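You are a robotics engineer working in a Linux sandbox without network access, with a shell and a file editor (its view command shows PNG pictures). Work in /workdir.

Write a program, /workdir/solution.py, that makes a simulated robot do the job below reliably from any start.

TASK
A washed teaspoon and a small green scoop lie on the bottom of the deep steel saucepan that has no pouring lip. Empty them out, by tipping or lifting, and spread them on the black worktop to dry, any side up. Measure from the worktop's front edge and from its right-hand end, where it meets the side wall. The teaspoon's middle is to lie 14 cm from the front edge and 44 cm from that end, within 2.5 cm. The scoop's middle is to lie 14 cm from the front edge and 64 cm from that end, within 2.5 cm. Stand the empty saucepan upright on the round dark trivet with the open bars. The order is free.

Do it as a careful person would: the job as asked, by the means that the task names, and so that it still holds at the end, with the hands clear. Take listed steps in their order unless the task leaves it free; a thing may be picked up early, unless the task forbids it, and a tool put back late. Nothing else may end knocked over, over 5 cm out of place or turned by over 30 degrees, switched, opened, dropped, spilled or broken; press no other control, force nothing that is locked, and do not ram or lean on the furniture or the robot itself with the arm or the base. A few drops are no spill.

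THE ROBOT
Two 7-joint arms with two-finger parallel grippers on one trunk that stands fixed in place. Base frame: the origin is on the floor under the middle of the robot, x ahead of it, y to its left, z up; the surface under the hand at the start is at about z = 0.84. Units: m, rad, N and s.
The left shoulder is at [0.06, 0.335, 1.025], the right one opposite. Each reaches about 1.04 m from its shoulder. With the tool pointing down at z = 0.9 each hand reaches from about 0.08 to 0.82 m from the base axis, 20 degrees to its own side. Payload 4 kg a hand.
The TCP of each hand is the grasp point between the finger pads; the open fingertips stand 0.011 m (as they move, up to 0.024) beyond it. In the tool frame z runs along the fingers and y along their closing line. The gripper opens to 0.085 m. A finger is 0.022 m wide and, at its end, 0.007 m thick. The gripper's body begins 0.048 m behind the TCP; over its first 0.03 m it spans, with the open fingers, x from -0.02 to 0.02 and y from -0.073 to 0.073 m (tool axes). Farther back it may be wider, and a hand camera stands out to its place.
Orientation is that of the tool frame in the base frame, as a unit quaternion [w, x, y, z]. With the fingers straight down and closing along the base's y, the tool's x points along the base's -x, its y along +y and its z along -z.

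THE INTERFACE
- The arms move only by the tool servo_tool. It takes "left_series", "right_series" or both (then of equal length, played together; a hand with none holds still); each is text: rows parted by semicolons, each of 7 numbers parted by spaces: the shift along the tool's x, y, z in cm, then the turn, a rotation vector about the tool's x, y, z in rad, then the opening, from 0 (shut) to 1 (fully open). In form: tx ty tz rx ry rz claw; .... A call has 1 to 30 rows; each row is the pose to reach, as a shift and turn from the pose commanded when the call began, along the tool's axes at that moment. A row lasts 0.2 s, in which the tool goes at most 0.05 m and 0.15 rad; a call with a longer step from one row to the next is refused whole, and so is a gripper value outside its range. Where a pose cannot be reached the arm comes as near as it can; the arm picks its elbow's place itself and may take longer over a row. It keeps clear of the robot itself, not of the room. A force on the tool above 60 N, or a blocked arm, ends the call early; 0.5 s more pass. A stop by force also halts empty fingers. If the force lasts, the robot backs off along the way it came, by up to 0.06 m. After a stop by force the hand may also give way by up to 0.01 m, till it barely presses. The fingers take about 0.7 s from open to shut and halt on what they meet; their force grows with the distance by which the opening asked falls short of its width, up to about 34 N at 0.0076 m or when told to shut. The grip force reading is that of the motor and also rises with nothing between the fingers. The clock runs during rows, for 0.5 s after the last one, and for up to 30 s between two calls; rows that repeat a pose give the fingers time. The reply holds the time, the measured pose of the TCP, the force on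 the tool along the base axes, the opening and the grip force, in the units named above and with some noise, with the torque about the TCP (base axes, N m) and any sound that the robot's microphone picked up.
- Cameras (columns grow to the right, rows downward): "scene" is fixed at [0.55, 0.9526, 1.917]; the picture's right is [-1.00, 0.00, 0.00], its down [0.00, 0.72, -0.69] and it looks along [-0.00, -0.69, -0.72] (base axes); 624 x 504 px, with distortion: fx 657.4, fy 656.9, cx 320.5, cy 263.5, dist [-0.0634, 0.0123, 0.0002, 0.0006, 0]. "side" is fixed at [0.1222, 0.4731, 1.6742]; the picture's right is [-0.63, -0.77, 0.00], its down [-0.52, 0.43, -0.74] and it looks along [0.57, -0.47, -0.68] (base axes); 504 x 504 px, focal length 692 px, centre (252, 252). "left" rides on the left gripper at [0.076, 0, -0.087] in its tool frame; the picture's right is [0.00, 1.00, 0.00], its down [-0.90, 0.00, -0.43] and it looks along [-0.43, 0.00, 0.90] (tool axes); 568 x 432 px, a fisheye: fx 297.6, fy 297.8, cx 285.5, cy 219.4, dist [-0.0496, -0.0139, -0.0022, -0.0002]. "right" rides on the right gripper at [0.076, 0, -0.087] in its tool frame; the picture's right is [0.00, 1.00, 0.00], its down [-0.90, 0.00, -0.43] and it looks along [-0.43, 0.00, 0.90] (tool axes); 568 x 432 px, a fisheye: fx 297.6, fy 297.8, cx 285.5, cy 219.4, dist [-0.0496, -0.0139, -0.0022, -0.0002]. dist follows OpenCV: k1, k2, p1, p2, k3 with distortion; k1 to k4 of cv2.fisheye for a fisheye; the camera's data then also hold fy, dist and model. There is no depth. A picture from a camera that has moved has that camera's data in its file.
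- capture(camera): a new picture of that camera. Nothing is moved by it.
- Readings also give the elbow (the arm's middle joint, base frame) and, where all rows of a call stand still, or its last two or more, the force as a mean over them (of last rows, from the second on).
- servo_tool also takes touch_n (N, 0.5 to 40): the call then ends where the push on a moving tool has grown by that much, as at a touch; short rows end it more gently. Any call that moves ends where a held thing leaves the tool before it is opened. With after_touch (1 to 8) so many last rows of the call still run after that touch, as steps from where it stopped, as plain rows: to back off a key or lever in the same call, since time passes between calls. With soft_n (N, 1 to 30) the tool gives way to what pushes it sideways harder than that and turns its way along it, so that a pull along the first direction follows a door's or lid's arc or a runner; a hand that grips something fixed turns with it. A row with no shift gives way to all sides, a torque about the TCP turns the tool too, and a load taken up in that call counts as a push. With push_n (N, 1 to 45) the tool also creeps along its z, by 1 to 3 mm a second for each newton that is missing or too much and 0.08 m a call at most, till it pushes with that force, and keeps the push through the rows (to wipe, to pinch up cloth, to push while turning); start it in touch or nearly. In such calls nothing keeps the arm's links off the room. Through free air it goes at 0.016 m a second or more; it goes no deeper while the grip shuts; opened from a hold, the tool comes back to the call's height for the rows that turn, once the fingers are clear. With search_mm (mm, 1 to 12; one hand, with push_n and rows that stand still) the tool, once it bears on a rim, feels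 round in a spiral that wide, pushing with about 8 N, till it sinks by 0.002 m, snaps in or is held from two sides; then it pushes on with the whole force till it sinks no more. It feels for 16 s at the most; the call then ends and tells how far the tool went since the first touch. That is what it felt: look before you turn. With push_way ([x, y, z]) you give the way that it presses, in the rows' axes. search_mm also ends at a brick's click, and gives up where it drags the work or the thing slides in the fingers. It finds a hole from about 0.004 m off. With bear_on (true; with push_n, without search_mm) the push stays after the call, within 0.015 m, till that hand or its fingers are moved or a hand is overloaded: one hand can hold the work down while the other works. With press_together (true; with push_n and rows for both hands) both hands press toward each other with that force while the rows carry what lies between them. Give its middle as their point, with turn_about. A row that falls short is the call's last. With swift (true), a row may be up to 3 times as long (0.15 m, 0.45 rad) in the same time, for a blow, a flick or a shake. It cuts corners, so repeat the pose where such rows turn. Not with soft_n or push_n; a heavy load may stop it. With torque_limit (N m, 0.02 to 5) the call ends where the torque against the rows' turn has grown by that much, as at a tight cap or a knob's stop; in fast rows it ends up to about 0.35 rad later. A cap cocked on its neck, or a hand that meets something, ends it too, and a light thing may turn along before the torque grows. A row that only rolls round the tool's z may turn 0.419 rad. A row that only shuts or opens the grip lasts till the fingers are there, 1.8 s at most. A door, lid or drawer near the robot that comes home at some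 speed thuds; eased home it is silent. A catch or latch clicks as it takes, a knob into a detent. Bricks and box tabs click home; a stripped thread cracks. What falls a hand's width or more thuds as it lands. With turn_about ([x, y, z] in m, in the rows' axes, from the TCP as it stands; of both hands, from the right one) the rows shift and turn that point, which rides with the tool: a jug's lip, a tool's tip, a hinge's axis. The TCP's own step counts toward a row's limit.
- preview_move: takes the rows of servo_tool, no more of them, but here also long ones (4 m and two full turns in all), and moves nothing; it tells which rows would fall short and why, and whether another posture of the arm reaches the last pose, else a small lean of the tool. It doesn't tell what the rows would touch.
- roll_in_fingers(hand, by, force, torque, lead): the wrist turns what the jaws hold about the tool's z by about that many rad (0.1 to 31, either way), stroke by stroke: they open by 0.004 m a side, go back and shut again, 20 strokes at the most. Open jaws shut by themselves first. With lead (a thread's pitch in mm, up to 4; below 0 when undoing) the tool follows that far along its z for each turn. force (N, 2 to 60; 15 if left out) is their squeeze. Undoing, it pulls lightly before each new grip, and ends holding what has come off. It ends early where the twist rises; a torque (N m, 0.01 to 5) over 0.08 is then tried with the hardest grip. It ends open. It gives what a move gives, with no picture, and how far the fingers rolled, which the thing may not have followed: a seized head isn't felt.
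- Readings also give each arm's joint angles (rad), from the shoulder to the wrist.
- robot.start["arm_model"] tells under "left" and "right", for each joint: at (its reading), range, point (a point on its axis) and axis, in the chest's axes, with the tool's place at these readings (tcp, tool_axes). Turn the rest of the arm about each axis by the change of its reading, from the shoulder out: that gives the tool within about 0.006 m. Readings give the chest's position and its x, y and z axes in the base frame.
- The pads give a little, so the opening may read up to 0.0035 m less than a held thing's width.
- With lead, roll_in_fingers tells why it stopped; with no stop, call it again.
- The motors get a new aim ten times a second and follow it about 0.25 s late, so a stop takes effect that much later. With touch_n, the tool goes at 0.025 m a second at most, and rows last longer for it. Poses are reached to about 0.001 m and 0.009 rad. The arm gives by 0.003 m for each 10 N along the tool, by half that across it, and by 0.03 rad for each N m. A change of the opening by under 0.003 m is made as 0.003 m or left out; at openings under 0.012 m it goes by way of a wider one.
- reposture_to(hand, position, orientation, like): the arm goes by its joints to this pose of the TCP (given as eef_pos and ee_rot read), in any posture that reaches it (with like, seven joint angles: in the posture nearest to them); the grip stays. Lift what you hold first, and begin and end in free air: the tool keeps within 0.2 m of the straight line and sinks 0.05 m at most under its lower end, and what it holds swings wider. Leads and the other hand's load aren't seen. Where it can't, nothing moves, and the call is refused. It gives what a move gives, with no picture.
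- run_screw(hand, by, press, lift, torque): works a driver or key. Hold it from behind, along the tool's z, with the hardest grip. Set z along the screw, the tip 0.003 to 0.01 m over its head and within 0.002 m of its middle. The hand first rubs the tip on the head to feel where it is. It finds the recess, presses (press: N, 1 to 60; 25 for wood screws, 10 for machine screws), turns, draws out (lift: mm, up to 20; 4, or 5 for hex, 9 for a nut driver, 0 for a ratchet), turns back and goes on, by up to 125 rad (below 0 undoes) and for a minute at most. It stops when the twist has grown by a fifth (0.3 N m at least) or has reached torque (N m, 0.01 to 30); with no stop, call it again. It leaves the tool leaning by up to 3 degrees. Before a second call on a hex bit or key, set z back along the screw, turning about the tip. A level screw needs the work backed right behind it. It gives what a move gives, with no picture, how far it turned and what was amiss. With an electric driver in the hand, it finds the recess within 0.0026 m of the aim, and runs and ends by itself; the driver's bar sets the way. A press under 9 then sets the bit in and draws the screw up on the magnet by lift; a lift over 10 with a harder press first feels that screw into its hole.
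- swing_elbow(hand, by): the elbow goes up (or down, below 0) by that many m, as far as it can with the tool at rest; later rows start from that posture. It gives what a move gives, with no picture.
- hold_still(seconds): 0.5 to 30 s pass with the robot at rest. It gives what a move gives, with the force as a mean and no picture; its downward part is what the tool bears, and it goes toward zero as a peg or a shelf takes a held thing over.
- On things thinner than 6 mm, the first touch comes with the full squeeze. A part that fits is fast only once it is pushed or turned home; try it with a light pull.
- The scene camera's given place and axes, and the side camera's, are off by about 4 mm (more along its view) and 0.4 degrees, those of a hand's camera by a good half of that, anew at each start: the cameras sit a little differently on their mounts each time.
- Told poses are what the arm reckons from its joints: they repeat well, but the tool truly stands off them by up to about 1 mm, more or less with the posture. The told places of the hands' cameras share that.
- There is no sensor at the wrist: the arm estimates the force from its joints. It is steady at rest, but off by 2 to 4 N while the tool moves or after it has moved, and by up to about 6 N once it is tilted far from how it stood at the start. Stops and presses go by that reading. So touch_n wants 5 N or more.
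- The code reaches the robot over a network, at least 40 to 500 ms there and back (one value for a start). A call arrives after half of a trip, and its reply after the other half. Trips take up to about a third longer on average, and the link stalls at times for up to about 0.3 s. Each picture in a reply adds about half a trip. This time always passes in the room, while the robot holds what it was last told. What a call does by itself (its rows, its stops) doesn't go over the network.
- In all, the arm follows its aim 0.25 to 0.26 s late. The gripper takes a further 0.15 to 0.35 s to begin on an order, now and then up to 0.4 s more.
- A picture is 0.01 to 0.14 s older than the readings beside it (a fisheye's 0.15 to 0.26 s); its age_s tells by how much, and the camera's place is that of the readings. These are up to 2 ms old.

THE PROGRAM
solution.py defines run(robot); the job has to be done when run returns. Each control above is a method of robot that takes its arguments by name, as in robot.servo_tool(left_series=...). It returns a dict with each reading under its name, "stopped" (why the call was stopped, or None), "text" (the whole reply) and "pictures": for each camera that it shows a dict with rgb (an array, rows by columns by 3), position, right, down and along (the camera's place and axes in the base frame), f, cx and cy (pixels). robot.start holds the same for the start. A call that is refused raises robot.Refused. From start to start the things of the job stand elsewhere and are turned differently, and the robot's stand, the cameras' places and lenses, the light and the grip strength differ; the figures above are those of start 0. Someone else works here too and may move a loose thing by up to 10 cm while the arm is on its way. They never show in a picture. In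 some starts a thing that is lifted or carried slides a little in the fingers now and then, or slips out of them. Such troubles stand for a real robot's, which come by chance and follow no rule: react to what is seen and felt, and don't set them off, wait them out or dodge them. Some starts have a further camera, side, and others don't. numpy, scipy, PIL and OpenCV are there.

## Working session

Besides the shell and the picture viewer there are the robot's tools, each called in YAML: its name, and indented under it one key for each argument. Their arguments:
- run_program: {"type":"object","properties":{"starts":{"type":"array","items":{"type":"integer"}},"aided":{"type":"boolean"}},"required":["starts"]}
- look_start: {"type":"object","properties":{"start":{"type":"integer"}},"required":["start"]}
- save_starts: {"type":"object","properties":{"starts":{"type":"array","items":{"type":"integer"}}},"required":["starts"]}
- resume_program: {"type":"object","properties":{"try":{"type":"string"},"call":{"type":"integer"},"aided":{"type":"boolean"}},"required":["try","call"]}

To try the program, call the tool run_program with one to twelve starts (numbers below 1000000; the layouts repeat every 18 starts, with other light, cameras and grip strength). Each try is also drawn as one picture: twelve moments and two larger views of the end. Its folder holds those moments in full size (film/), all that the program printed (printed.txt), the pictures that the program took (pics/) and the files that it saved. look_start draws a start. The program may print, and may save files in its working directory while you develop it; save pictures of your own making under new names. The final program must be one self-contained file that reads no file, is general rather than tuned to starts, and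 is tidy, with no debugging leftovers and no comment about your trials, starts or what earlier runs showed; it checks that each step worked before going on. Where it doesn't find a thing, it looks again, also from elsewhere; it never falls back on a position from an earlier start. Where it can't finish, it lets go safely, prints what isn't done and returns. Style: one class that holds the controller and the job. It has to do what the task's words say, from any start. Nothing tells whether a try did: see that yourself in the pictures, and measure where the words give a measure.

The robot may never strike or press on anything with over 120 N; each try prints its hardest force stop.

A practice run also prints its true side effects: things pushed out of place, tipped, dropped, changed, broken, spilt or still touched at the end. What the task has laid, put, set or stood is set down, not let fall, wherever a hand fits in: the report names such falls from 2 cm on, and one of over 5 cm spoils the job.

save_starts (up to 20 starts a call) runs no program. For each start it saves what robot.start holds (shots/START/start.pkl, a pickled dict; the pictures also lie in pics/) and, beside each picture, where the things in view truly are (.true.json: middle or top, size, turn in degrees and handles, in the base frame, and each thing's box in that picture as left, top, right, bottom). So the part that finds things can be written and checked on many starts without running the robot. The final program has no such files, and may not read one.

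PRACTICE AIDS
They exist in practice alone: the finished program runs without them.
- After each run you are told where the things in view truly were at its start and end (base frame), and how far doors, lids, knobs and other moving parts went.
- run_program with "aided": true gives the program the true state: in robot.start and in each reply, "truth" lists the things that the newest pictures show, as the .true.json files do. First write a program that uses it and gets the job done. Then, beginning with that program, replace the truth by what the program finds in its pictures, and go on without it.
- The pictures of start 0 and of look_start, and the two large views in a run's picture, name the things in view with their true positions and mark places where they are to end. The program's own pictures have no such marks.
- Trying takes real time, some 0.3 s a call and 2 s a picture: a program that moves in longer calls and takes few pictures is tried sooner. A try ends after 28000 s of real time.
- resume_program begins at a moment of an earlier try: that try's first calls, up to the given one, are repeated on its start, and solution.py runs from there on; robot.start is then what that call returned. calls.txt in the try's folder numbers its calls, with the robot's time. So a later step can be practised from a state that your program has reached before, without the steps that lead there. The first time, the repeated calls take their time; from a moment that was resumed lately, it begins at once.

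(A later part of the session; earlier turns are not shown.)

View /tmp/a.png

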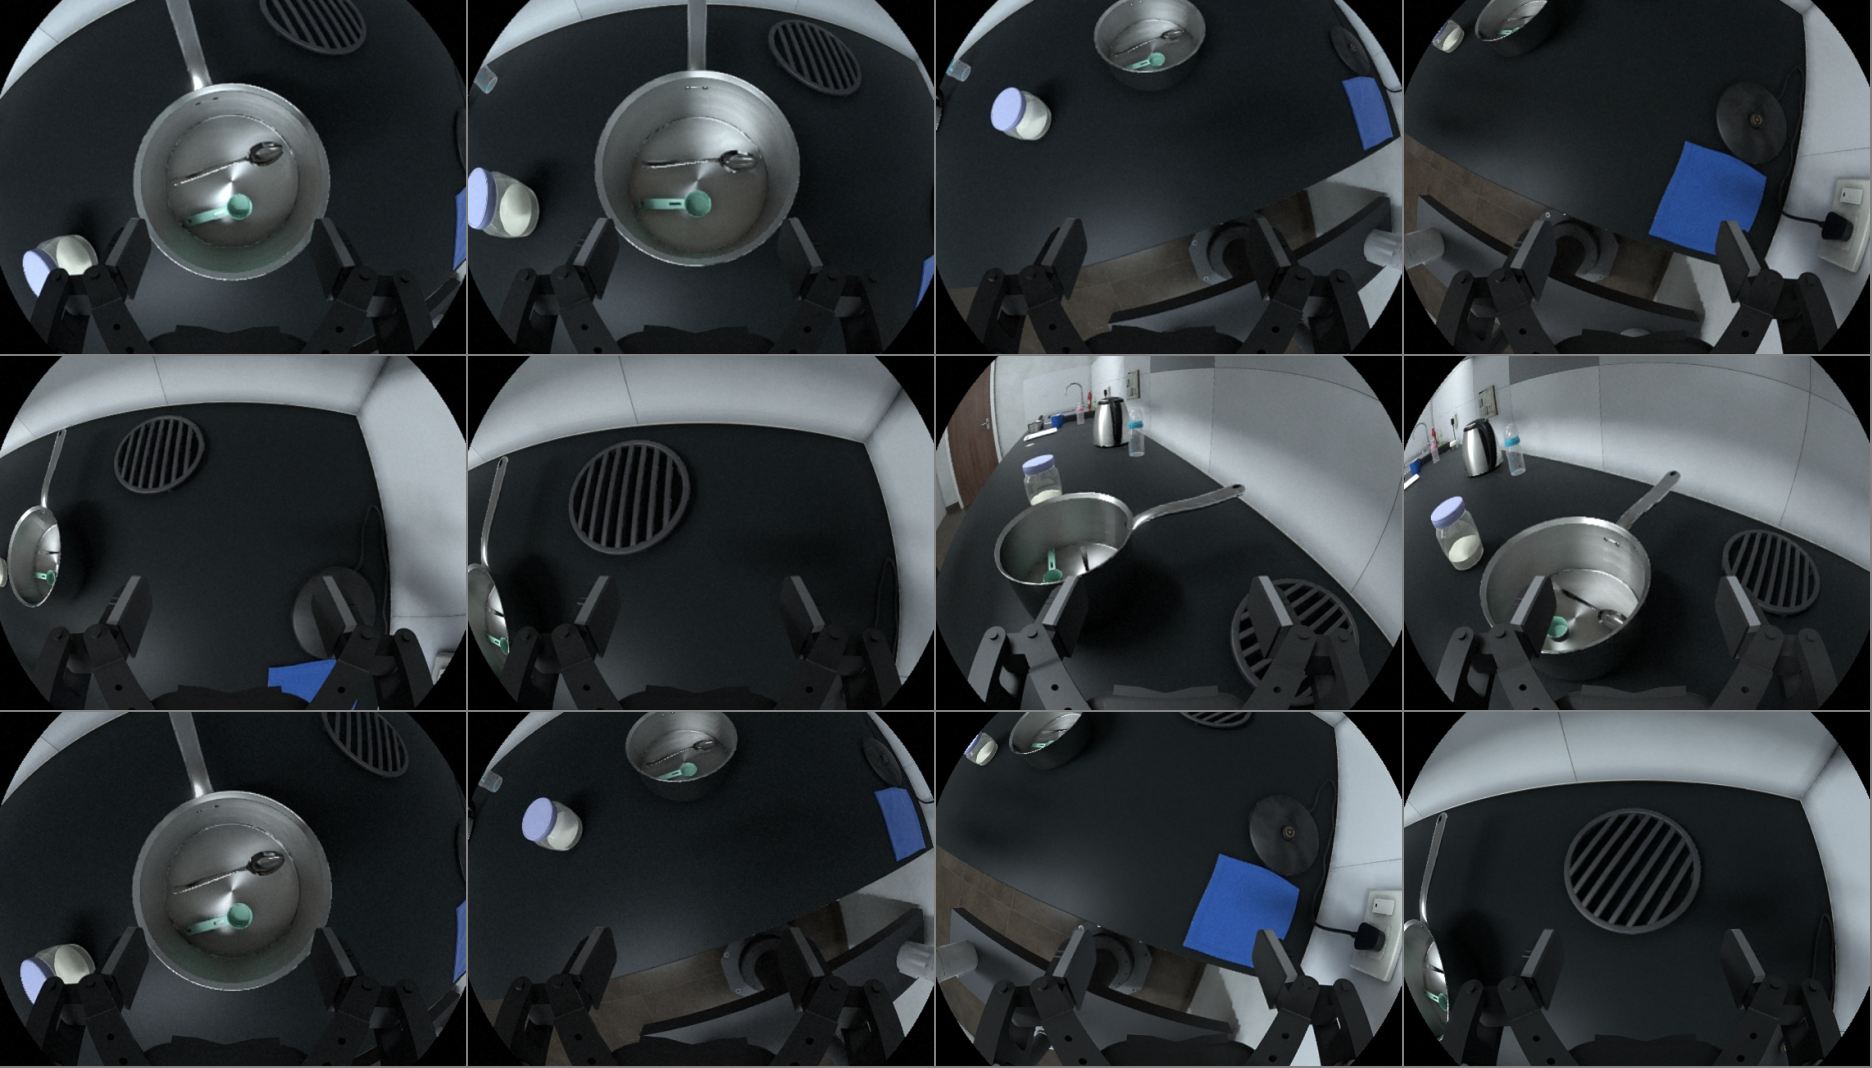

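```bash
cd /workdir && ls . dev runs shots/0 shots/0/pics && cat dev/lib.py && cat tr.py dev/mont.py
```

```text
.:
dev
pics
runs
shots
solution.py
start0
tr.py

dev:
e1.py
e2.py
e3.py
e4.py
e5.py
e6.py
lib.py
mont.py

runs:
002_start16
004_start9
005_start9
006_start9
007_start9
008_start9
009_start0
009_start11

shots/0:
pics
start.pkl

shots/0/pics:
000_left.json
000_left.png
000_left.true.json
000_right.json
000_right.png
000_right.true.json
000_scene.json
000_scene.png
000_scene.true.json
000_side.json
000_side.png
000_side.true.json
import pickle, time
import numpy as np, cv2
from scipy.spatial.transform import Rotation as Rot

def unit(v):
    v=np.asarray(v,float); return v/np.linalg.norm(v,axis=-1,keepdims=True)
def q2R(q): return Rot.from_quat([q[1],q[2],q[3],q[0]]).as_matrix()
def R2q(R):
    q=Rot.from_matrix(R).as_quat(); return [q[3],q[0],q[1],q[2]]
def rv(v): return Rot.from_rotvec(v).as_matrix()
def toolR(z,x):
    z=unit(z); x=np.asarray(x,float); x=unit(x-z*(x@z)); return np.column_stack([x,np.cross(z,x),z])
def hd(a): return np.array([np.cos(a),np.sin(a),0.])

class View:
    def __init__(s,p):
        s.rgb=np.asarray(p['rgb']); s.pos=np.asarray(p['position'],float)
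        u,_,vt=np.linalg.svd(np.array([p['right'],p['down'],p['along']],float)); s.R=u@vt
        s.f=np.array([p['f'],p.get('fy',p['f'])]); s.c=np.array([p['cx'],p['cy']])
        s.fish=p.get('model')=='fisheye'; s.k=np.asarray(p.get('dist',np.zeros(5)),float)
    def project(s,P):
        Q=(np.asarray(P,float)-s.pos)@s.R.T
        x,y,z=Q[...,0],Q[...,1],Q[...,2]; k=s.k
        if s.fish:
            r=np.hypot(x,y)+1e-12; t=np.arctan2(r,z); t2=t*t
            g=t*(1+t2*(k[0]+t2*(k[1]+t2*(k[2]+t2*k[3]))))/r
            uv=np.stack([x*g,y*g],-1); ok=t<1.05
        else:
            zz=np.maximum(z,1e-6); x=x/zz;y=y/zz;r2=np.minimum(x*x+y*y,4)
            g=1+r2*(k[0]+r2*(k[1]+r2*k[4]))
            uv=np.stack([x*g+2*k[2]*x*y+k[3]*(r2+2*x*x),y*g+k[2]*(r2+2*y*y)+2*k[3]*x*y],-1); ok=(z>0.01)&(r2<1.2)
        uv=uv*s.f+s.c
        h,w=s.rgb.shape[:2]
        return uv,ok&(uv[...,0]>=0)&(uv[...,0]<=w-1)&(uv[...,1]>=0)&(uv[...,1]<=h-1)
    def rays(s,uv):
        uv=np.asarray(uv,float); K=np.array([[s.f[0],0,s.c[0]],[0,s.f[1],s.c[1]],[0,0,1]])
        pts=uv.reshape(-1,1,2)
        n=cv2.fisheye.undistortPoints(pts,K,s.k[:4]) if s.fish else cv2.undistortPoints(pts,K,s.k)
        d=np.concatenate([n.reshape(-1,2),np.ones((len(pts),1))],1)@s.R
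        return unit(d).reshape(uv.shape[:-1]+(3,))
    def onplane(s,uv,z):
        d=s.rays(uv); return s.pos+d*((z-s.pos[2])/d[...,2])[...,None]
    def ortho(s,x0,x1,y0,y1,z,res):
        X,Y=np.meshgrid(np.arange(x1,x0,-res),np.arange(y1,y0,-res),indexing='ij')
        uv,ok=s.project(np.stack([X,Y,np.full_like(X,z)],-1))
        im=cv2.remap(s.rgb,uv[...,0].astype(np.float32),uv[...,1].astype(np.float32),cv2.INTER_CUBIC)
        im[~ok]=(80,0,80); return im

class Ctl:
    def __init__(s,robot):
        s.r=robot; s.last=robot.start; s.cmd={}; s.op={}; s.n=0
        for h in('left','right'):
            s.sync(h); s.op[h]=min(1,s.last[h+'_width']/0.085)
        s.truth={}
        s.note(robot.start)
    def note(s,rep):
        for t in rep.get('truth',[]) or []: s.truth[t['name']]=t
    def pose(s,h): return np.array(s.last[h+'_eef_pos']),q2R(s.last[h+'_ee_rot'])
    def sync(s,h): s.cmd[h]=s.pose(h)
    def rows(s,h,poses):
        p0,R0=s.cmd[h]
        return '; '.join(' '.join(f'{v:.5f}' for v in [*(R0.T@(p-p0)*100),*Rot.from_matrix(R0.T@R).as_rotvec(),o]) for p,R,o in poses)
    def play(s,h,poses,**kw):
        for i in range(0,len(poses),30):
            ch=poses[i:i+30]
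            s.last=s.r.servo_tool(**{h+'_series':s.rows(h,ch)},**kw); s.note(s.last)
            s.cmd[h]=ch[-1][:2]; s.op[h]=ch[-1][2]
            p,R=s.pose(h)
            if s.last['stopped'] or np.linalg.norm(p-s.cmd[h][0])>0.012:
                print('STOP',s.last['stopped'],p,s.cmd[h][0]); s.sync(h); return False
        return True
    def line(s,a,b,o,step=0.04,turn=0.12):
        w=Rot.from_matrix(a[1].T@b[1]).as_rotvec()
        n=max(1,int(np.ceil(max(np.linalg.norm(b[0]-a[0])/step,np.linalg.norm(w)/turn))))
        return [(a[0]+(b[0]-a[0])*t,a[1]@rv(w*t),o) for t in np.arange(1,n+1)/n]
    def move(s,h,p,R=None,o=None,step=0.04,turn=0.12,**kw):
        R=s.cmd[h][1] if R is None else R; o=s.op[h] if o is None else o
        ps=s.line(s.cmd[h],(np.array(p,float),R),o,step,turn)
        return s.play(h,ps+ps[-1:],**kw)
    def grip(s,h,o,n=2): return s.play(h,[(*s.cmd[h],o)]*n)
    def snap(s,cam,name=None):
        rep=s.r.capture(camera=cam); s.note(rep)
        return rep['pictures'][cam]
    def show(s,h,tag=''):
        L=s.last; p,R=s.pose(h)
        print(tag,'t',L['clock'],'pos',p,'dp',np.round(p-s.cmd[h][0],4),'dR',np.round(Rot.from_matrix(R@s.cmd[h][1].T).as_rotvec(),3),'F',L[h+'_wrist_force'],'M',L[h+'_moment'],'w',L[h+'_width'],'gf',L[h+'_grip_force'],'q',L[h+'_joint angles'])

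def skew(a): return np.array([[0,-a[2],a[1]],[a[2],0,-a[0]],[-a[1],a[0],0]])
class Arm:
    def __init__(s,start,h):
        m=start['arm_model'][h]; C=np.array(start['chest axes']).T; c=np.array(start['chest position'])
        s.at=np.array(m['at']); s.lim=np.array(m['range']); s.pt=np.array(m['point'])@C.T+c; s.ax=unit(np.array(m['axis'])@C.T)
        s.p=C@np.array(m['tcp'])+c; u,_,vt=np.linalg.svd(C@np.array(m['tool_axes']).T); s.R=u@vt
        s.K=[skew(a) for a in s.ax]; s.K2=[k@k for k in s.K]
    def fk(s,q):
        R=np.eye(3); t=np.zeros(3); P=[];A=[]
        for i in range(7):
            P.append(R@s.pt[i]+t); A.append(R@s.ax[i]); d=q[i]-s.at[i]
            Ri=np.eye(3)+np.sin(d)*s.K[i]+(1-np.cos(d))*s.K2[i]
            R=R@Ri; t=P[-1]-R@s.pt[i]
        return R@s.p+t,R@s.R,np.array(P),np.array(A)
    def jac(s,q):
        p,R,P,A=s.fk(q); return p,R,P,np.vstack([np.cross(A,p-P).T,A.T])
    def ik(s,q,p,R,it=30,W=None):
        q=np.array(q,float)
        for _ in range(it):
            p0,R0,P,J=s.jac(q); e=np.r_[p-p0,Rot.from_matrix(R@R0.T).as_rotvec()]
            if np.abs(e).max()<1e-4: break
            Wi=np.eye(7) if W is None else np.diag(W)
            dq=Wi@J.T@np.linalg.solve(J@Wi@J.T+1e-4*np.eye(6),e)
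            q=np.clip(q+dq*min(1,0.3/np.abs(dq).max()),s.lim[:,0],s.lim[:,1])
        return q,np.abs(e).max()
import json,glob,pickle,sys
def truth(i):
    T={}
    for f in sorted(glob.glob(f'shots/{i}/pics/*.true.json')):
        for t in json.load(open(f))['things']: T.setdefault(t['name'],t)
    return T
if __name__=='__main__':
  for i in (map(int,sys.argv[1:]) if len(sys.argv)>1 else range(18)):
    T=truth(i); d=pickle.load(open(f'shots/{i}/start.pkl','rb'))
    print('---',i,list(d['pictures']),d['left_eef_pos'],d['right_eef_pos'],d['pictures']['scene']['position'])
    for n,t in T.items():
        if n in('teaspoon','measuring scoop','saucepan','trivet','black stone worktop'):
            print('  ',n,t.get('centre',t.get('top')),t.get('size'),t.get('yaw'),t.get('handles'))
    print('   other:',[(n,t.get('centre',t.get('top'))[:2]) for n,t in T.items() if n not in('teaspoon','measuring scoop','saucepan','trivet','black stone worktop','kettle plug','side wall socket switch','jar lid')])
import cv2,sys,numpy as np
def mont(ims,cols,out,scale=1):
    ims=[cv2.resize(i,None,fx=scale,fy=scale,interpolation=cv2.INTER_CUBIC if scale>1 else cv2.INTER_AREA) if scale!=1 else i for i in ims]
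    h=max(i.shape[0] for i in ims);w=max(i.shape[1] for i in ims)
    rows=(len(ims)+cols-1)//cols
    W=np.zeros((rows*(h+2),cols*(w+2),3),np.uint8)+128
    for k,i in enumerate(ims):
        if i.ndim==2:i=np.dstack([i]*3)
        W[k//cols*(h+2):k//cols*(h+2)+i.shape[0],k%cols*(w+2):k%cols*(w+2)+i.shape[1]]=i
    cv2.imwrite(out,W)
if __name__=='__main__':
    mont([cv2.imread(f) for f in sys.argv[4:]],int(sys.argv[1]),sys.argv[3],float(sys.argv[2]))
def loadpic(stem):
    import json
    d=json.load(open(stem+'.json')); d['rgb']=cv2.imread(stem+'.png')[...,::-1].copy(); return d
```

```bash
cd /workdir && cat dev/e6.py && cat shots/0/pics/*scene*.true.json | head -150
```

```text
def run(robot):
    c=Ctl(robot); Z=np.array([0,0,1.])
    A={h:Arm(robot.start,h) for h in('left','right')}
    def go(h,p,R,q3=0,q7=0):
        p=np.array(p,float); w=p-0.31*R[:,2]-A[h].pt[1]
        q=np.array([np.arctan2(w[1],w[0])*A[h].ax[0][2],0.5,q3,1.4,0,1.0,q7])
        q,e=A[h].ik(q,p,R,80,[1,1,0.1,1,1,1,1]); t=c.last['clock']
        try:
            c.last=robot.reposture_to(hand=h,position=p.tolist(),orientation=[float(x) for x in R2q(R)],like=q.tolist())
        except robot.Refused as x: print('REFUSED',x,np.round(q,2)); return
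        c.cmd[h]=(p,R); print('want',np.round(q,3),e,'dt',c.last['clock']-t,c.last['stopped']); c.show(h); c.sync(h)
        print([l for l in c.last['text'].split('\n') if not l.startswith(('left_','right_','chest'))])
    def camat(h,pos,target,q7=0):
        a=unit(np.array(target)-pos); side=unit(np.cross(Z,np.array(target)-A[h].pt[1])) if a[2]<-0.98 else unit(np.cross(Z,a))
        y=-side; y=unit(y-a*(y@a)); d=np.cross(a,y)
        Rc=np.column_stack([y,d,a]); Rt=np.column_stack([[0,1,0],[-0.9035,0,-0.4286],[-0.4286,0,0.9035]])
        R=Rc@Rt.T; go(h,np.array(pos)-R@[0.076,0,-0.087],R,0,q7); c.snap(h)
    go('right',[0.36,-0.30,1.15],toolR(-Z,[1,0,0]))
    camat('left',[0.69,0.15,1.14],[0.69,0.15,0.84])
    camat('left',[0.62,0.15,1.12],[0.69,0.15,0.84])
    camat('left',[0.45,0.2,1.25],[0.45,0.2,0.84])
    go('left',[0.33,0.45,1.15],toolR(-Z,[1,0,0])); c.snap('scene'); c.snap('side')
    camat('right',[0.45,-0.2,1.25],[0.45,-0.2,0.84])
    camat('right',[0.65,-0.2,1.22],[0.75,-0.2,0.84])
    camat('right',[0.75,-0.16,1.14],[0.85,-0.16,0.84])
    camat('right',[0.72,-0.10,1.08],[0.83,0.15,0.88])
    camat('right',[0.6,0.0,1.1],[0.83,0.15,0.88])
    go('right',[0.36,-0.30,1.15],toolR(-Z,[1,0,0]))
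{"time_s": 0.0, "things": [{"name": "teaspoon", "centre": [0.71, 0.15, 0.852], "size": [0.14, 0.029, 0.014], "yaw": -90.0, "tilt": 0, "foot_top_z": [0.845, 0.859], "handles": [[0.71, 0.169, 0.852]], "box": [233, 319, 247, 359]}, {"name": "black stone worktop", "top": [0.69, 0.4, 0.84], "size": [1.24, 0.6], "yaw": -90.0, "box": [65, 159, 443, 533]}, {"name": "measuring scoop", "centre": [0.66, 0.176, 0.854], "size": [0.08, 0.028, 0.018], "yaw": -90.0, "tilt": 0, "foot_top_z": [0.845, 0.863], "handles": [[0.66, 0.198, 0.861]], "box": [257, 338, 271, 357]}, {"name": "saucepan", "centre": [0.773, 0.15, 0.889], "size": [0.344, 0.178, 0.097], "yaw": 0.0, "tilt": 0, "foot_top_z": [0.84, 0.937], "handles": [[0.883, 0.15, 0.925]], "box": [118, 288, 292, 385]}, {"name": "trivet", "centre": [0.91, -0.054, 0.849], "size": [0.18, 0.18, 0.018], "yaw": 1.0, "tilt": 0, "foot_top_z": [0.84, 0.858], "box": [126, 244, 197, 305]}, {"name": "jar lid", "centre": [0.645, 0.408, 0.943], "size": [0.072, 0.071, 0.016], "yaw": -90.0, "tilt": 0, "foot_top_z": [0.935, 0.951], "box": [239, 419, 284, 462]}, {"name": "kettle plug", "centre": [0.476, -0.457, 1.028], "size": [0.038, 0.065, 0.021], "yaw": 180.0, "tilt": 90, "foot_top_z": [0.996, 1.061], "box": [339, 91, 355, 117]}, {"name": "milk powder jar", "centre": [0.645, 0.408, 0.894], "size": [0.082, 0.082, 0.108], "yaw": -90.0, "tilt": 0, "foot_top_z": [0.84, 0.948], "box": [238, 436, 288, 489]}, {"name": "dish cloth", "centre": [0.453, -0.338, 0.843], "corners": [[0.537, -0.255, 0.843], [0.369, -0.248, 0.843], [0.363, -0.417, 0.843], [0.532, -0.424, 0.844]], "top_z": 0.845, "own_corners": [[0.369, -0.248, 0.843], [0.363, -0.417, 0.843], [0.532, -0.424, 0.844], [0.537, -0.255, 0.843]], "lies_open": 1.0, "box": [321, 171, 391, 218]}, {"name": "side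 wall socket switch", "centre": [0.522, -0.467, 1.04], "handles": [[0.522, -0.463, 1.025], [0.522, -0.465, 1.055]], "moves": "turns", "axis": [-1.0, 0.0, 0.0], "pivot": [0.522, -0.469, 1.04], "now": 0.0, "shut_open": [0.0, 10.0], "box": [325, 90, 333, 106]}]}
```

```bash
cd /workdir && python3 tr.py 2>&1 | cut -c1-260 && python3 dev/mont.py 2 1 /tmp/s0.png start0/pics/000_scene.png start0/pics/000_side.png start0/pics/000_left.png start0/pics/000_right.png
```

```text
--- 0 ['scene', 'right', 'left', 'side'] [0.4057, 0.2155, 1.1355] [0.3587, -0.1141, 1.17] [0.55   0.9526 1.917 ]
   teaspoon [0.71, 0.15, 0.852] [0.14, 0.029, 0.014] -90.0 [[0.71, 0.169, 0.852]]
   black stone worktop [0.69, 0.4, 0.84] [1.24, 0.6] -90.0 None
   measuring scoop [0.66, 0.176, 0.854] [0.08, 0.028, 0.018] -90.0 [[0.66, 0.198, 0.861]]
   saucepan [0.773, 0.15, 0.889] [0.344, 0.178, 0.097] 0.0 [[0.883, 0.15, 0.925]]
   trivet [0.91, -0.054, 0.849] [0.18, 0.18, 0.018] 1.0 None
   other: [('milk powder jar', [0.645, 0.408]), ('dish cloth', [0.453, -0.338])]
--- 1 ['scene', 'right', 'left', 'side'] [0.4169, 0.1933, 1.1467] [0.4246, -0.1765, 1.1202] [0.4836 0.592  1.7586]
   teaspoon [0.76, 0.15, 0.852] [0.14, 0.029, 0.014] -90.0 [[0.76, 0.169, 0.852]]
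   black stone worktop [0.74, 0.4, 0.84] [1.24, 0.6] -90.0 None
   measuring scoop [0.71, 0.176, 0.854] [0.08, 0.028, 0.018] -90.0 [[0.71, 0.198, 0.861]]
   saucepan [0.823, 0.15, 0.889] [0.344, 0.178, 0.097] 0.0 [[0.933, 0.15, 0.925]]
   trivet [0.991, -0.166, 0.849] [0.18, 0.18, 0.018] -34.0 None
   other: [('dish cloth', [0.503, -0.338]), ('kettle base', [0.67, -0.365]), ('milk powder jar', [0.695, 0.408])]
--- 2 ['scene', 'right', 'left', 'side'] [0.4264, 0.1727, 1.1419] [0.431, -0.1604, 1.1297] [0.4423 0.6477 1.6224]
   teaspoon [0.76, 0.1, 0.852] [0.14, 0.029, 0.014] -90.0 [[0.76, 0.119, 0.852]]
   black stone worktop [0.74, 0.35, 0.84] [1.24, 0.6] -90.0 None
   measuring scoop [0.71, 0.126, 0.854] [0.08, 0.028, 0.018] -90.0 [[0.71, 0.148, 0.861]]
   saucepan [0.823, 0.1, 0.889] [0.344, 0.178, 0.097] 0.0 [[0.933, 0.1, 0.925]]
   trivet [0.992, -0.262, 0.849] [0.18, 0.18, 0.018] 172.0 None
   other: [('dish cloth', [0.503, -0.388]), ('milk powder jar', [0.695, 0.358]), ('kettle base', [0.67, -0.415])]
--- 3 ['scene', 'right', 'left', 'side'] [0.3328, 0.1758, 1.2137] [0.4314, -0.1576, 1.126] [0.5792 0.7091 1.5448]
   teaspoon [0.71, 0.1, 0.852] [0.14, 0.029, 0.014] -90.0 [[0.71, 0.119, 0.852]]
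   black stone worktop [0.69, 0.35, 0.84] [1.24, 0.6] -90.0 None
   measuring scoop [0.66, 0.126, 0.854] [0.08, 0.028, 0.018] -90.0 [[0.66, 0.148, 0.861]]
   saucepan [0.773, 0.1, 0.889] [0.344, 0.178, 0.097] 0.0 [[0.883, 0.1, 0.925]]
   trivet [0.856, -0.252, 0.849] [0.18, 0.18, 0.018] -155.0 None
   other: [('dish cloth', [0.453, -0.388]), ('kettle base', [0.62, -0.415])]
--- 4 ['scene', 'right', 'left', 'side'] [0.4094, 0.2096, 1.16] [0.4183, -0.1906, 1.1381] [0.5353 0.6149 1.5464]
   teaspoon [0.76, 0.1, 0.852] [0.14, 0.029, 0.014] -90.0 [[0.76, 0.119, 0.852]]
   black stone worktop [0.74, 0.35, 0.84] [1.24, 0.6] -90.0 None
   measuring scoop [0.71, 0.126, 0.854] [0.08, 0.028, 0.018] -90.0 [[0.71, 0.148, 0.861]]
   saucepan [0.823, 0.1, 0.889] [0.344, 0.178, 0.097] 0.0 [[0.933, 0.1, 0.925]]
   trivet [0.677, -0.16, 0.849] [0.18, 0.18, 0.018] 97.0 None
   other: [('dish cloth', [0.503, -0.388]), ('milk powder jar', [0.695, 0.358]), ('kettle base', [0.67, -0.415])]
--- 5 ['scene', 'right', 'left', 'side'] [0.3376, 0.1663, 1.1925] [0.3572, -0.1181, 1.1926] [0.5132 0.5025 1.7599]
   teaspoon [0.76, 0.1, 0.852] [0.14, 0.029, 0.014] -90.0 [[0.76, 0.119, 0.852]]
   black stone worktop [0.74, 0.35, 0.84] [1.24, 0.6] -90.0 None
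   measuring scoop [0.71, 0.126, 0.854] [0.08, 0.028, 0.018] -90.0 [[0.71, 0.148, 0.861]]
   saucepan [0.823, 0.1, 0.889] [0.344, 0.178, 0.097] 0.0 [[0.933, 0.1, 0.925]]
   trivet [0.887, -0.171, 0.849] [0.18, 0.18, 0.018] 25.0 None
   other: []
--- 6 ['scene', 'right', 'left', 'side'] [0.3416, 0.1587, 1.1889] [0.3654, -0.0921, 1.1703] [0.1901 0.766  1.9728]
   teaspoon [0.76, 0.15, 0.852] [0.14, 0.029, 0.014] -90.0 [[0.76, 0.169, 0.852]]
   black stone worktop [0.74, 0.4, 0.84] [1.24, 0.6] -90.0 None
   measuring scoop [0.71, 0.176, 0.854] [0.08, 0.028, 0.018] -90.0 [[0.71, 0.198, 0.861]]
   saucepan [0.823, 0.15, 0.889] [0.344, 0.178, 0.097] 0.0 [[0.933, 0.15, 0.925]]
   trivet [0.992, -0.082, 0.849] [0.18, 0.18, 0.018] 152.0 None
   other: [('dish cloth', [0.503, -0.338])]
--- 7 ['scene', 'right', 'left', 'side'] [0.3528, 0.1332, 1.1981] [0.4342, -0.1497, 1.0937] [0.6706 0.5761 1.6073]
   teaspoon [0.76, 0.1, 0.852] [0.14, 0.029, 0.014] -90.0 [[0.76, 0.119, 0.852]]
   black stone worktop [0.74, 0.35, 0.84] [1.24, 0.6] -90.0 None
   measuring scoop [0.71, 0.126, 0.854] [0.08, 0.028, 0.018] -90.0 [[0.71, 0.148, 0.861]]
   saucepan [0.823, 0.1, 0.889] [0.344, 0.178, 0.097] 0.0 [[0.933, 0.1, 0.925]]
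   trivet [0.778, -0.16, 0.849] [0.18, 0.18, 0.018] -116.0 None
   other: [('dish cloth', [0.503, -0.387]), ('kettle base', [0.67, -0.415])]
--- 8 ['scene', 'right', 'left', 'side'] [0.4035, 0.2209, 1.1247] [0.4368, -0.1446, 1.0931] [0.4955 0.0026 1.9702]
   teaspoon [0.76, 0.15, 0.852] [0.14, 0.029, 0.014] -90.0 [[0.76, 0.169, 0.852]]
   black stone worktop [0.74, 0.4, 0.84] [1.24, 0.6] -90.0 None
   measuring scoop [0.71, 0.176, 0.854] [0.08, 0.028, 0.018] -90.0 [[0.71, 0.198, 0.861]]
   saucepan [0.823, 0.15, 0.889] [0.344, 0.178, 0.097] 0.0 [[0.933, 0.15, 0.925]]
   trivet [0.917, -0.173, 0.849] [0.18, 0.18, 0.018] 123.0 None
   other: [('dish cloth', [0.503, -0.337]), ('kettle base', [0.67, -0.365]), ('milk powder jar', [0.695, 0.408])]
--- 9 ['scene', 'right', 'left', 'side'] [0.4074, 0.214, 1.1302] [0.4229, -0.1814, 1.1329] [0.5656 0.5145 1.8042]
   teaspoon [0.71, 0.15, 0.852] [0.14, 0.029, 0.014] -90.0 [[0.71, 0.169, 0.852]]
   black stone worktop [0.69, 0.4, 0.84] [1.24, 0.6] -90.0 None
   measuring scoop [0.66, 0.176, 0.854] [0.08, 0.028, 0.018] -90.0 [[0.66, 0.198, 0.861]]
   saucepan [0.773, 0.15, 0.889] [0.344, 0.178, 0.097] 0.0 [[0.883, 0.15, 0.925]]
   trivet [0.855, -0.224, 0.849] [0.18, 0.18, 0.018] 66.0 None
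   other: [('dish cloth', [0.453, -0.338]), ('milk powder jar', [0.645, 0.408]), ('kettle base', [0.62, -0.365]), ('kettle cord', [0.634, -0.459])]
--- 10 ['scene', 'right', 'left', 'side'] [0.39, 0.2436, 1.1656] [0.4348, -0.1499, 1.1174] [0.3912 0.6195 1.7198]
   teaspoon [0.71, 0.15, 0.852] [0.14, 0.029, 0.014] -90.0 [[0.71, 0.169, 0.852]]
   black stone worktop [0.69, 0.4, 0.84] [1.24, 0.6] -90.0 None
   measuring scoop [0.66, 0.176, 0.854] [0.08, 0.028, 0.018] -90.0 [[0.66, 0.198, 0.861]]
   saucepan [0.773, 0.15, 0.889] [0.344, 0.178, 0.097] 0.0 [[0.883, 0.15, 0.925]]
   trivet [0.96, -0.186, 0.849] [0.18, 0.18, 0.018] -3.0 None
   other: [('dish cloth', [0.453, -0.338]), ('kettle base', [0.62, -0.365]), ('milk powder jar', [0.645, 0.408]), ('kettle cord', [0.634, -0.459])]
--- 11 ['scene', 'right', 'left', 'side'] [0.3387, 0.1636, 1.1962] [0.4244, -0.1776, 1.0938] [0.5588 0.6707 1.6853]
   teaspoon [0.71, 0.15, 0.852] [0.14, 0.029, 0.014] -90.0 [[0.71, 0.169, 0.852]]
   black stone worktop [0.69, 0.4, 0.84] [1.24, 0.6] -90.0 None
   measuring scoop [0.66, 0.176, 0.854] [0.08, 0.028, 0.018] -90.0 [[0.66, 0.198, 0.861]]
   saucepan [0.773, 0.15, 0.889] [0.344, 0.178, 0.097] 0.0 [[0.883, 0.15, 0.925]]
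   trivet [0.883, -0.148, 0.849] [0.18, 0.18, 0.018] 148.0 None
   other: [('dish cloth', [0.453, -0.338]), ('kettle base', [0.62, -0.365]), ('kettle cord', [0.634, -0.459])]
--- 12 ['scene', 'right', 'left', 'side'] [0.3423, 0.1569, 1.1682] [0.4226, -0.1814, 1.1401] [0.4135 0.6656 1.6339]
   teaspoon [0.76, 0.15, 0.852] [0.14, 0.029, 0.014] -90.0 [[0.76, 0.169, 0.852]]
   black stone worktop [0.74, 0.4, 0.84] [1.24, 0.6] -90.0 None
   measuring scoop [0.71, 0.176, 0.854] [0.08, 0.028, 0.018] -90.0 [[0.71, 0.198, 0.861]]
   saucepan [0.823, 0.15, 0.889] [0.344, 0.178, 0.097] 0.0 [[0.933, 0.15, 0.925]]
   trivet [0.923, -0.164, 0.849] [0.18, 0.18, 0.018] 130.0 None
   other: [('dish cloth', [0.503, -0.338]), ('kettle base', [0.67, -0.365])]
--- 13 ['scene', 'right', 'left', 'side'] [0.3515, 0.1331, 1.1746] [0.4407, -0.1303, 1.0937] [ 0.2817 -0.0424  1.9471]
   teaspoon [0.61, 0.1, 0.852] [0.14, 0.029, 0.014] -90.0 [[0.61, 0.119, 0.852]]
   black stone worktop [0.59, 0.35, 0.84] [1.24, 0.6] -90.0 None
   measuring scoop [0.56, 0.126, 0.854] [0.08, 0.028, 0.018] -90.0 [[0.56, 0.148, 0.861]]
   saucepan [0.673, 0.1, 0.889] [0.344, 0.178, 0.097] 0.0 [[0.783, 0.1, 0.925]]
   trivet [0.844, -0.135, 0.849] [0.18, 0.18, 0.018] -167.0 None
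   other: [('dish cloth', [0.353, -0.388]), ('kettle base', [0.52, -0.415]), ('milk powder jar', [0.545, 0.358])]
--- 14 ['scene', 'right', 'left', 'side'] [0.3561, 0.1228, 1.1711] [0.4271, -0.1704, 1.1137] [ 0.5311 -0.1099  1.985 ]
   teaspoon [0.76, 0.1, 0.852] [0.14, 0.029, 0.014] -90.0 [[0.76, 0.119, 0.852]]
   black stone worktop [0.74, 0.35, 0.84] [1.24, 0.6] -90.0 None
   measuring scoop [0.71, 0.126, 0.854] [0.08, 0.028, 0.018] -90.0 [[0.71, 0.148, 0.861]]
   saucepan [0.823, 0.1, 0.889] [0.344, 0.178, 0.097] 0.0 [[0.933, 0.1, 0.925]]
   trivet [0.95, -0.211, 0.849] [0.18, 0.18, 0.018] -48.0 None
   other: [('dish cloth', [0.503, -0.388]), ('kettle base', [0.67, -0.415])]
--- 15 ['scene', 'right', 'left', 'side'] [0.4131, 0.2019, 1.1442] [0.4322, -0.1576, 1.1169] [0.3886 0.8218 1.8571]
   teaspoon [0.71, 0.15, 0.852] [0.14, 0.029, 0.014] -90.0 [[0.71, 0.169, 0.852]]
   black stone worktop [0.69, 0.4, 0.84] [1.24, 0.6] -90.0 None
   measuring scoop [0.66, 0.176, 0.854] [0.08, 0.028, 0.018] -90.0 [[0.66, 0.198, 0.861]]
   saucepan [0.773, 0.15, 0.889] [0.344, 0.178, 0.097] 0.0 [[0.883, 0.15, 0.925]]
   trivet [0.672, -0.129, 0.849] [0.18, 0.18, 0.018] 83.0 None
   other: [('dish cloth', [0.453, -0.338]), ('kettle base', [0.62, -0.365]), ('milk powder jar', [0.645, 0.408]), ('kettle cord', [0.634, -0.459])]
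--- 16 ['scene', 'right', 'left', 'side'] [0.375, -0.0322, 1.2241] [0.3921, -0.4887, 1.1192] [ 0.7886 -0.0222  1.8182]
   teaspoon [0.679, -0.467, 0.852] [0.14, 0.029, 0.014] -135.0 [[0.692, -0.453, 0.852]]
   black stone worktop [0.841, -0.276, 0.84] [1.24, 0.6] -135.0 None
   measuring scoop [0.662, -0.413, 0.854] [0.08, 0.028, 0.018] -135.0 [[0.677, -0.397, 0.861]]
   saucepan [0.724, -0.511, 0.889] [0.344, 0.178, 0.097] -45.0 [[0.801, -0.589, 0.925]]
   trivet [0.567, -0.863, 0.849] [0.18, 0.18, 0.018] 132.0 None
   other: [('dish cloth', [0.152, -0.63]), ('kettle base', [0.251, -0.767])]
--- 17 ['scene', 'right', 'left', 'side'] [0.3136, 0.2082, 1.2049] [0.3586, -0.1136, 1.1545] [0.3928 0.866  1.9605]
   teaspoon [0.71, 0.15, 0.852] [0.14, 0.029, 0.014] -90.0 [[0.71, 0.169, 0.852]]
   black stone worktop [0.69, 0.4, 0.84] [1.24, 0.6] -90.0 None
   measuring scoop [0.66, 0.176, 0.854] [0.08, 0.028, 0.018] -90.0 [[0.66, 0.198, 0.861]]
   saucepan [0.773, 0.15, 0.889] [0.344, 0.178, 0.097] 0.0 [[0.883, 0.15, 0.925]]
   trivet [0.909, -0.187, 0.849] [0.18, 0.18, 0.018] 102.0 None
   other: [('dish cloth', [0.453, -0.338])]
```

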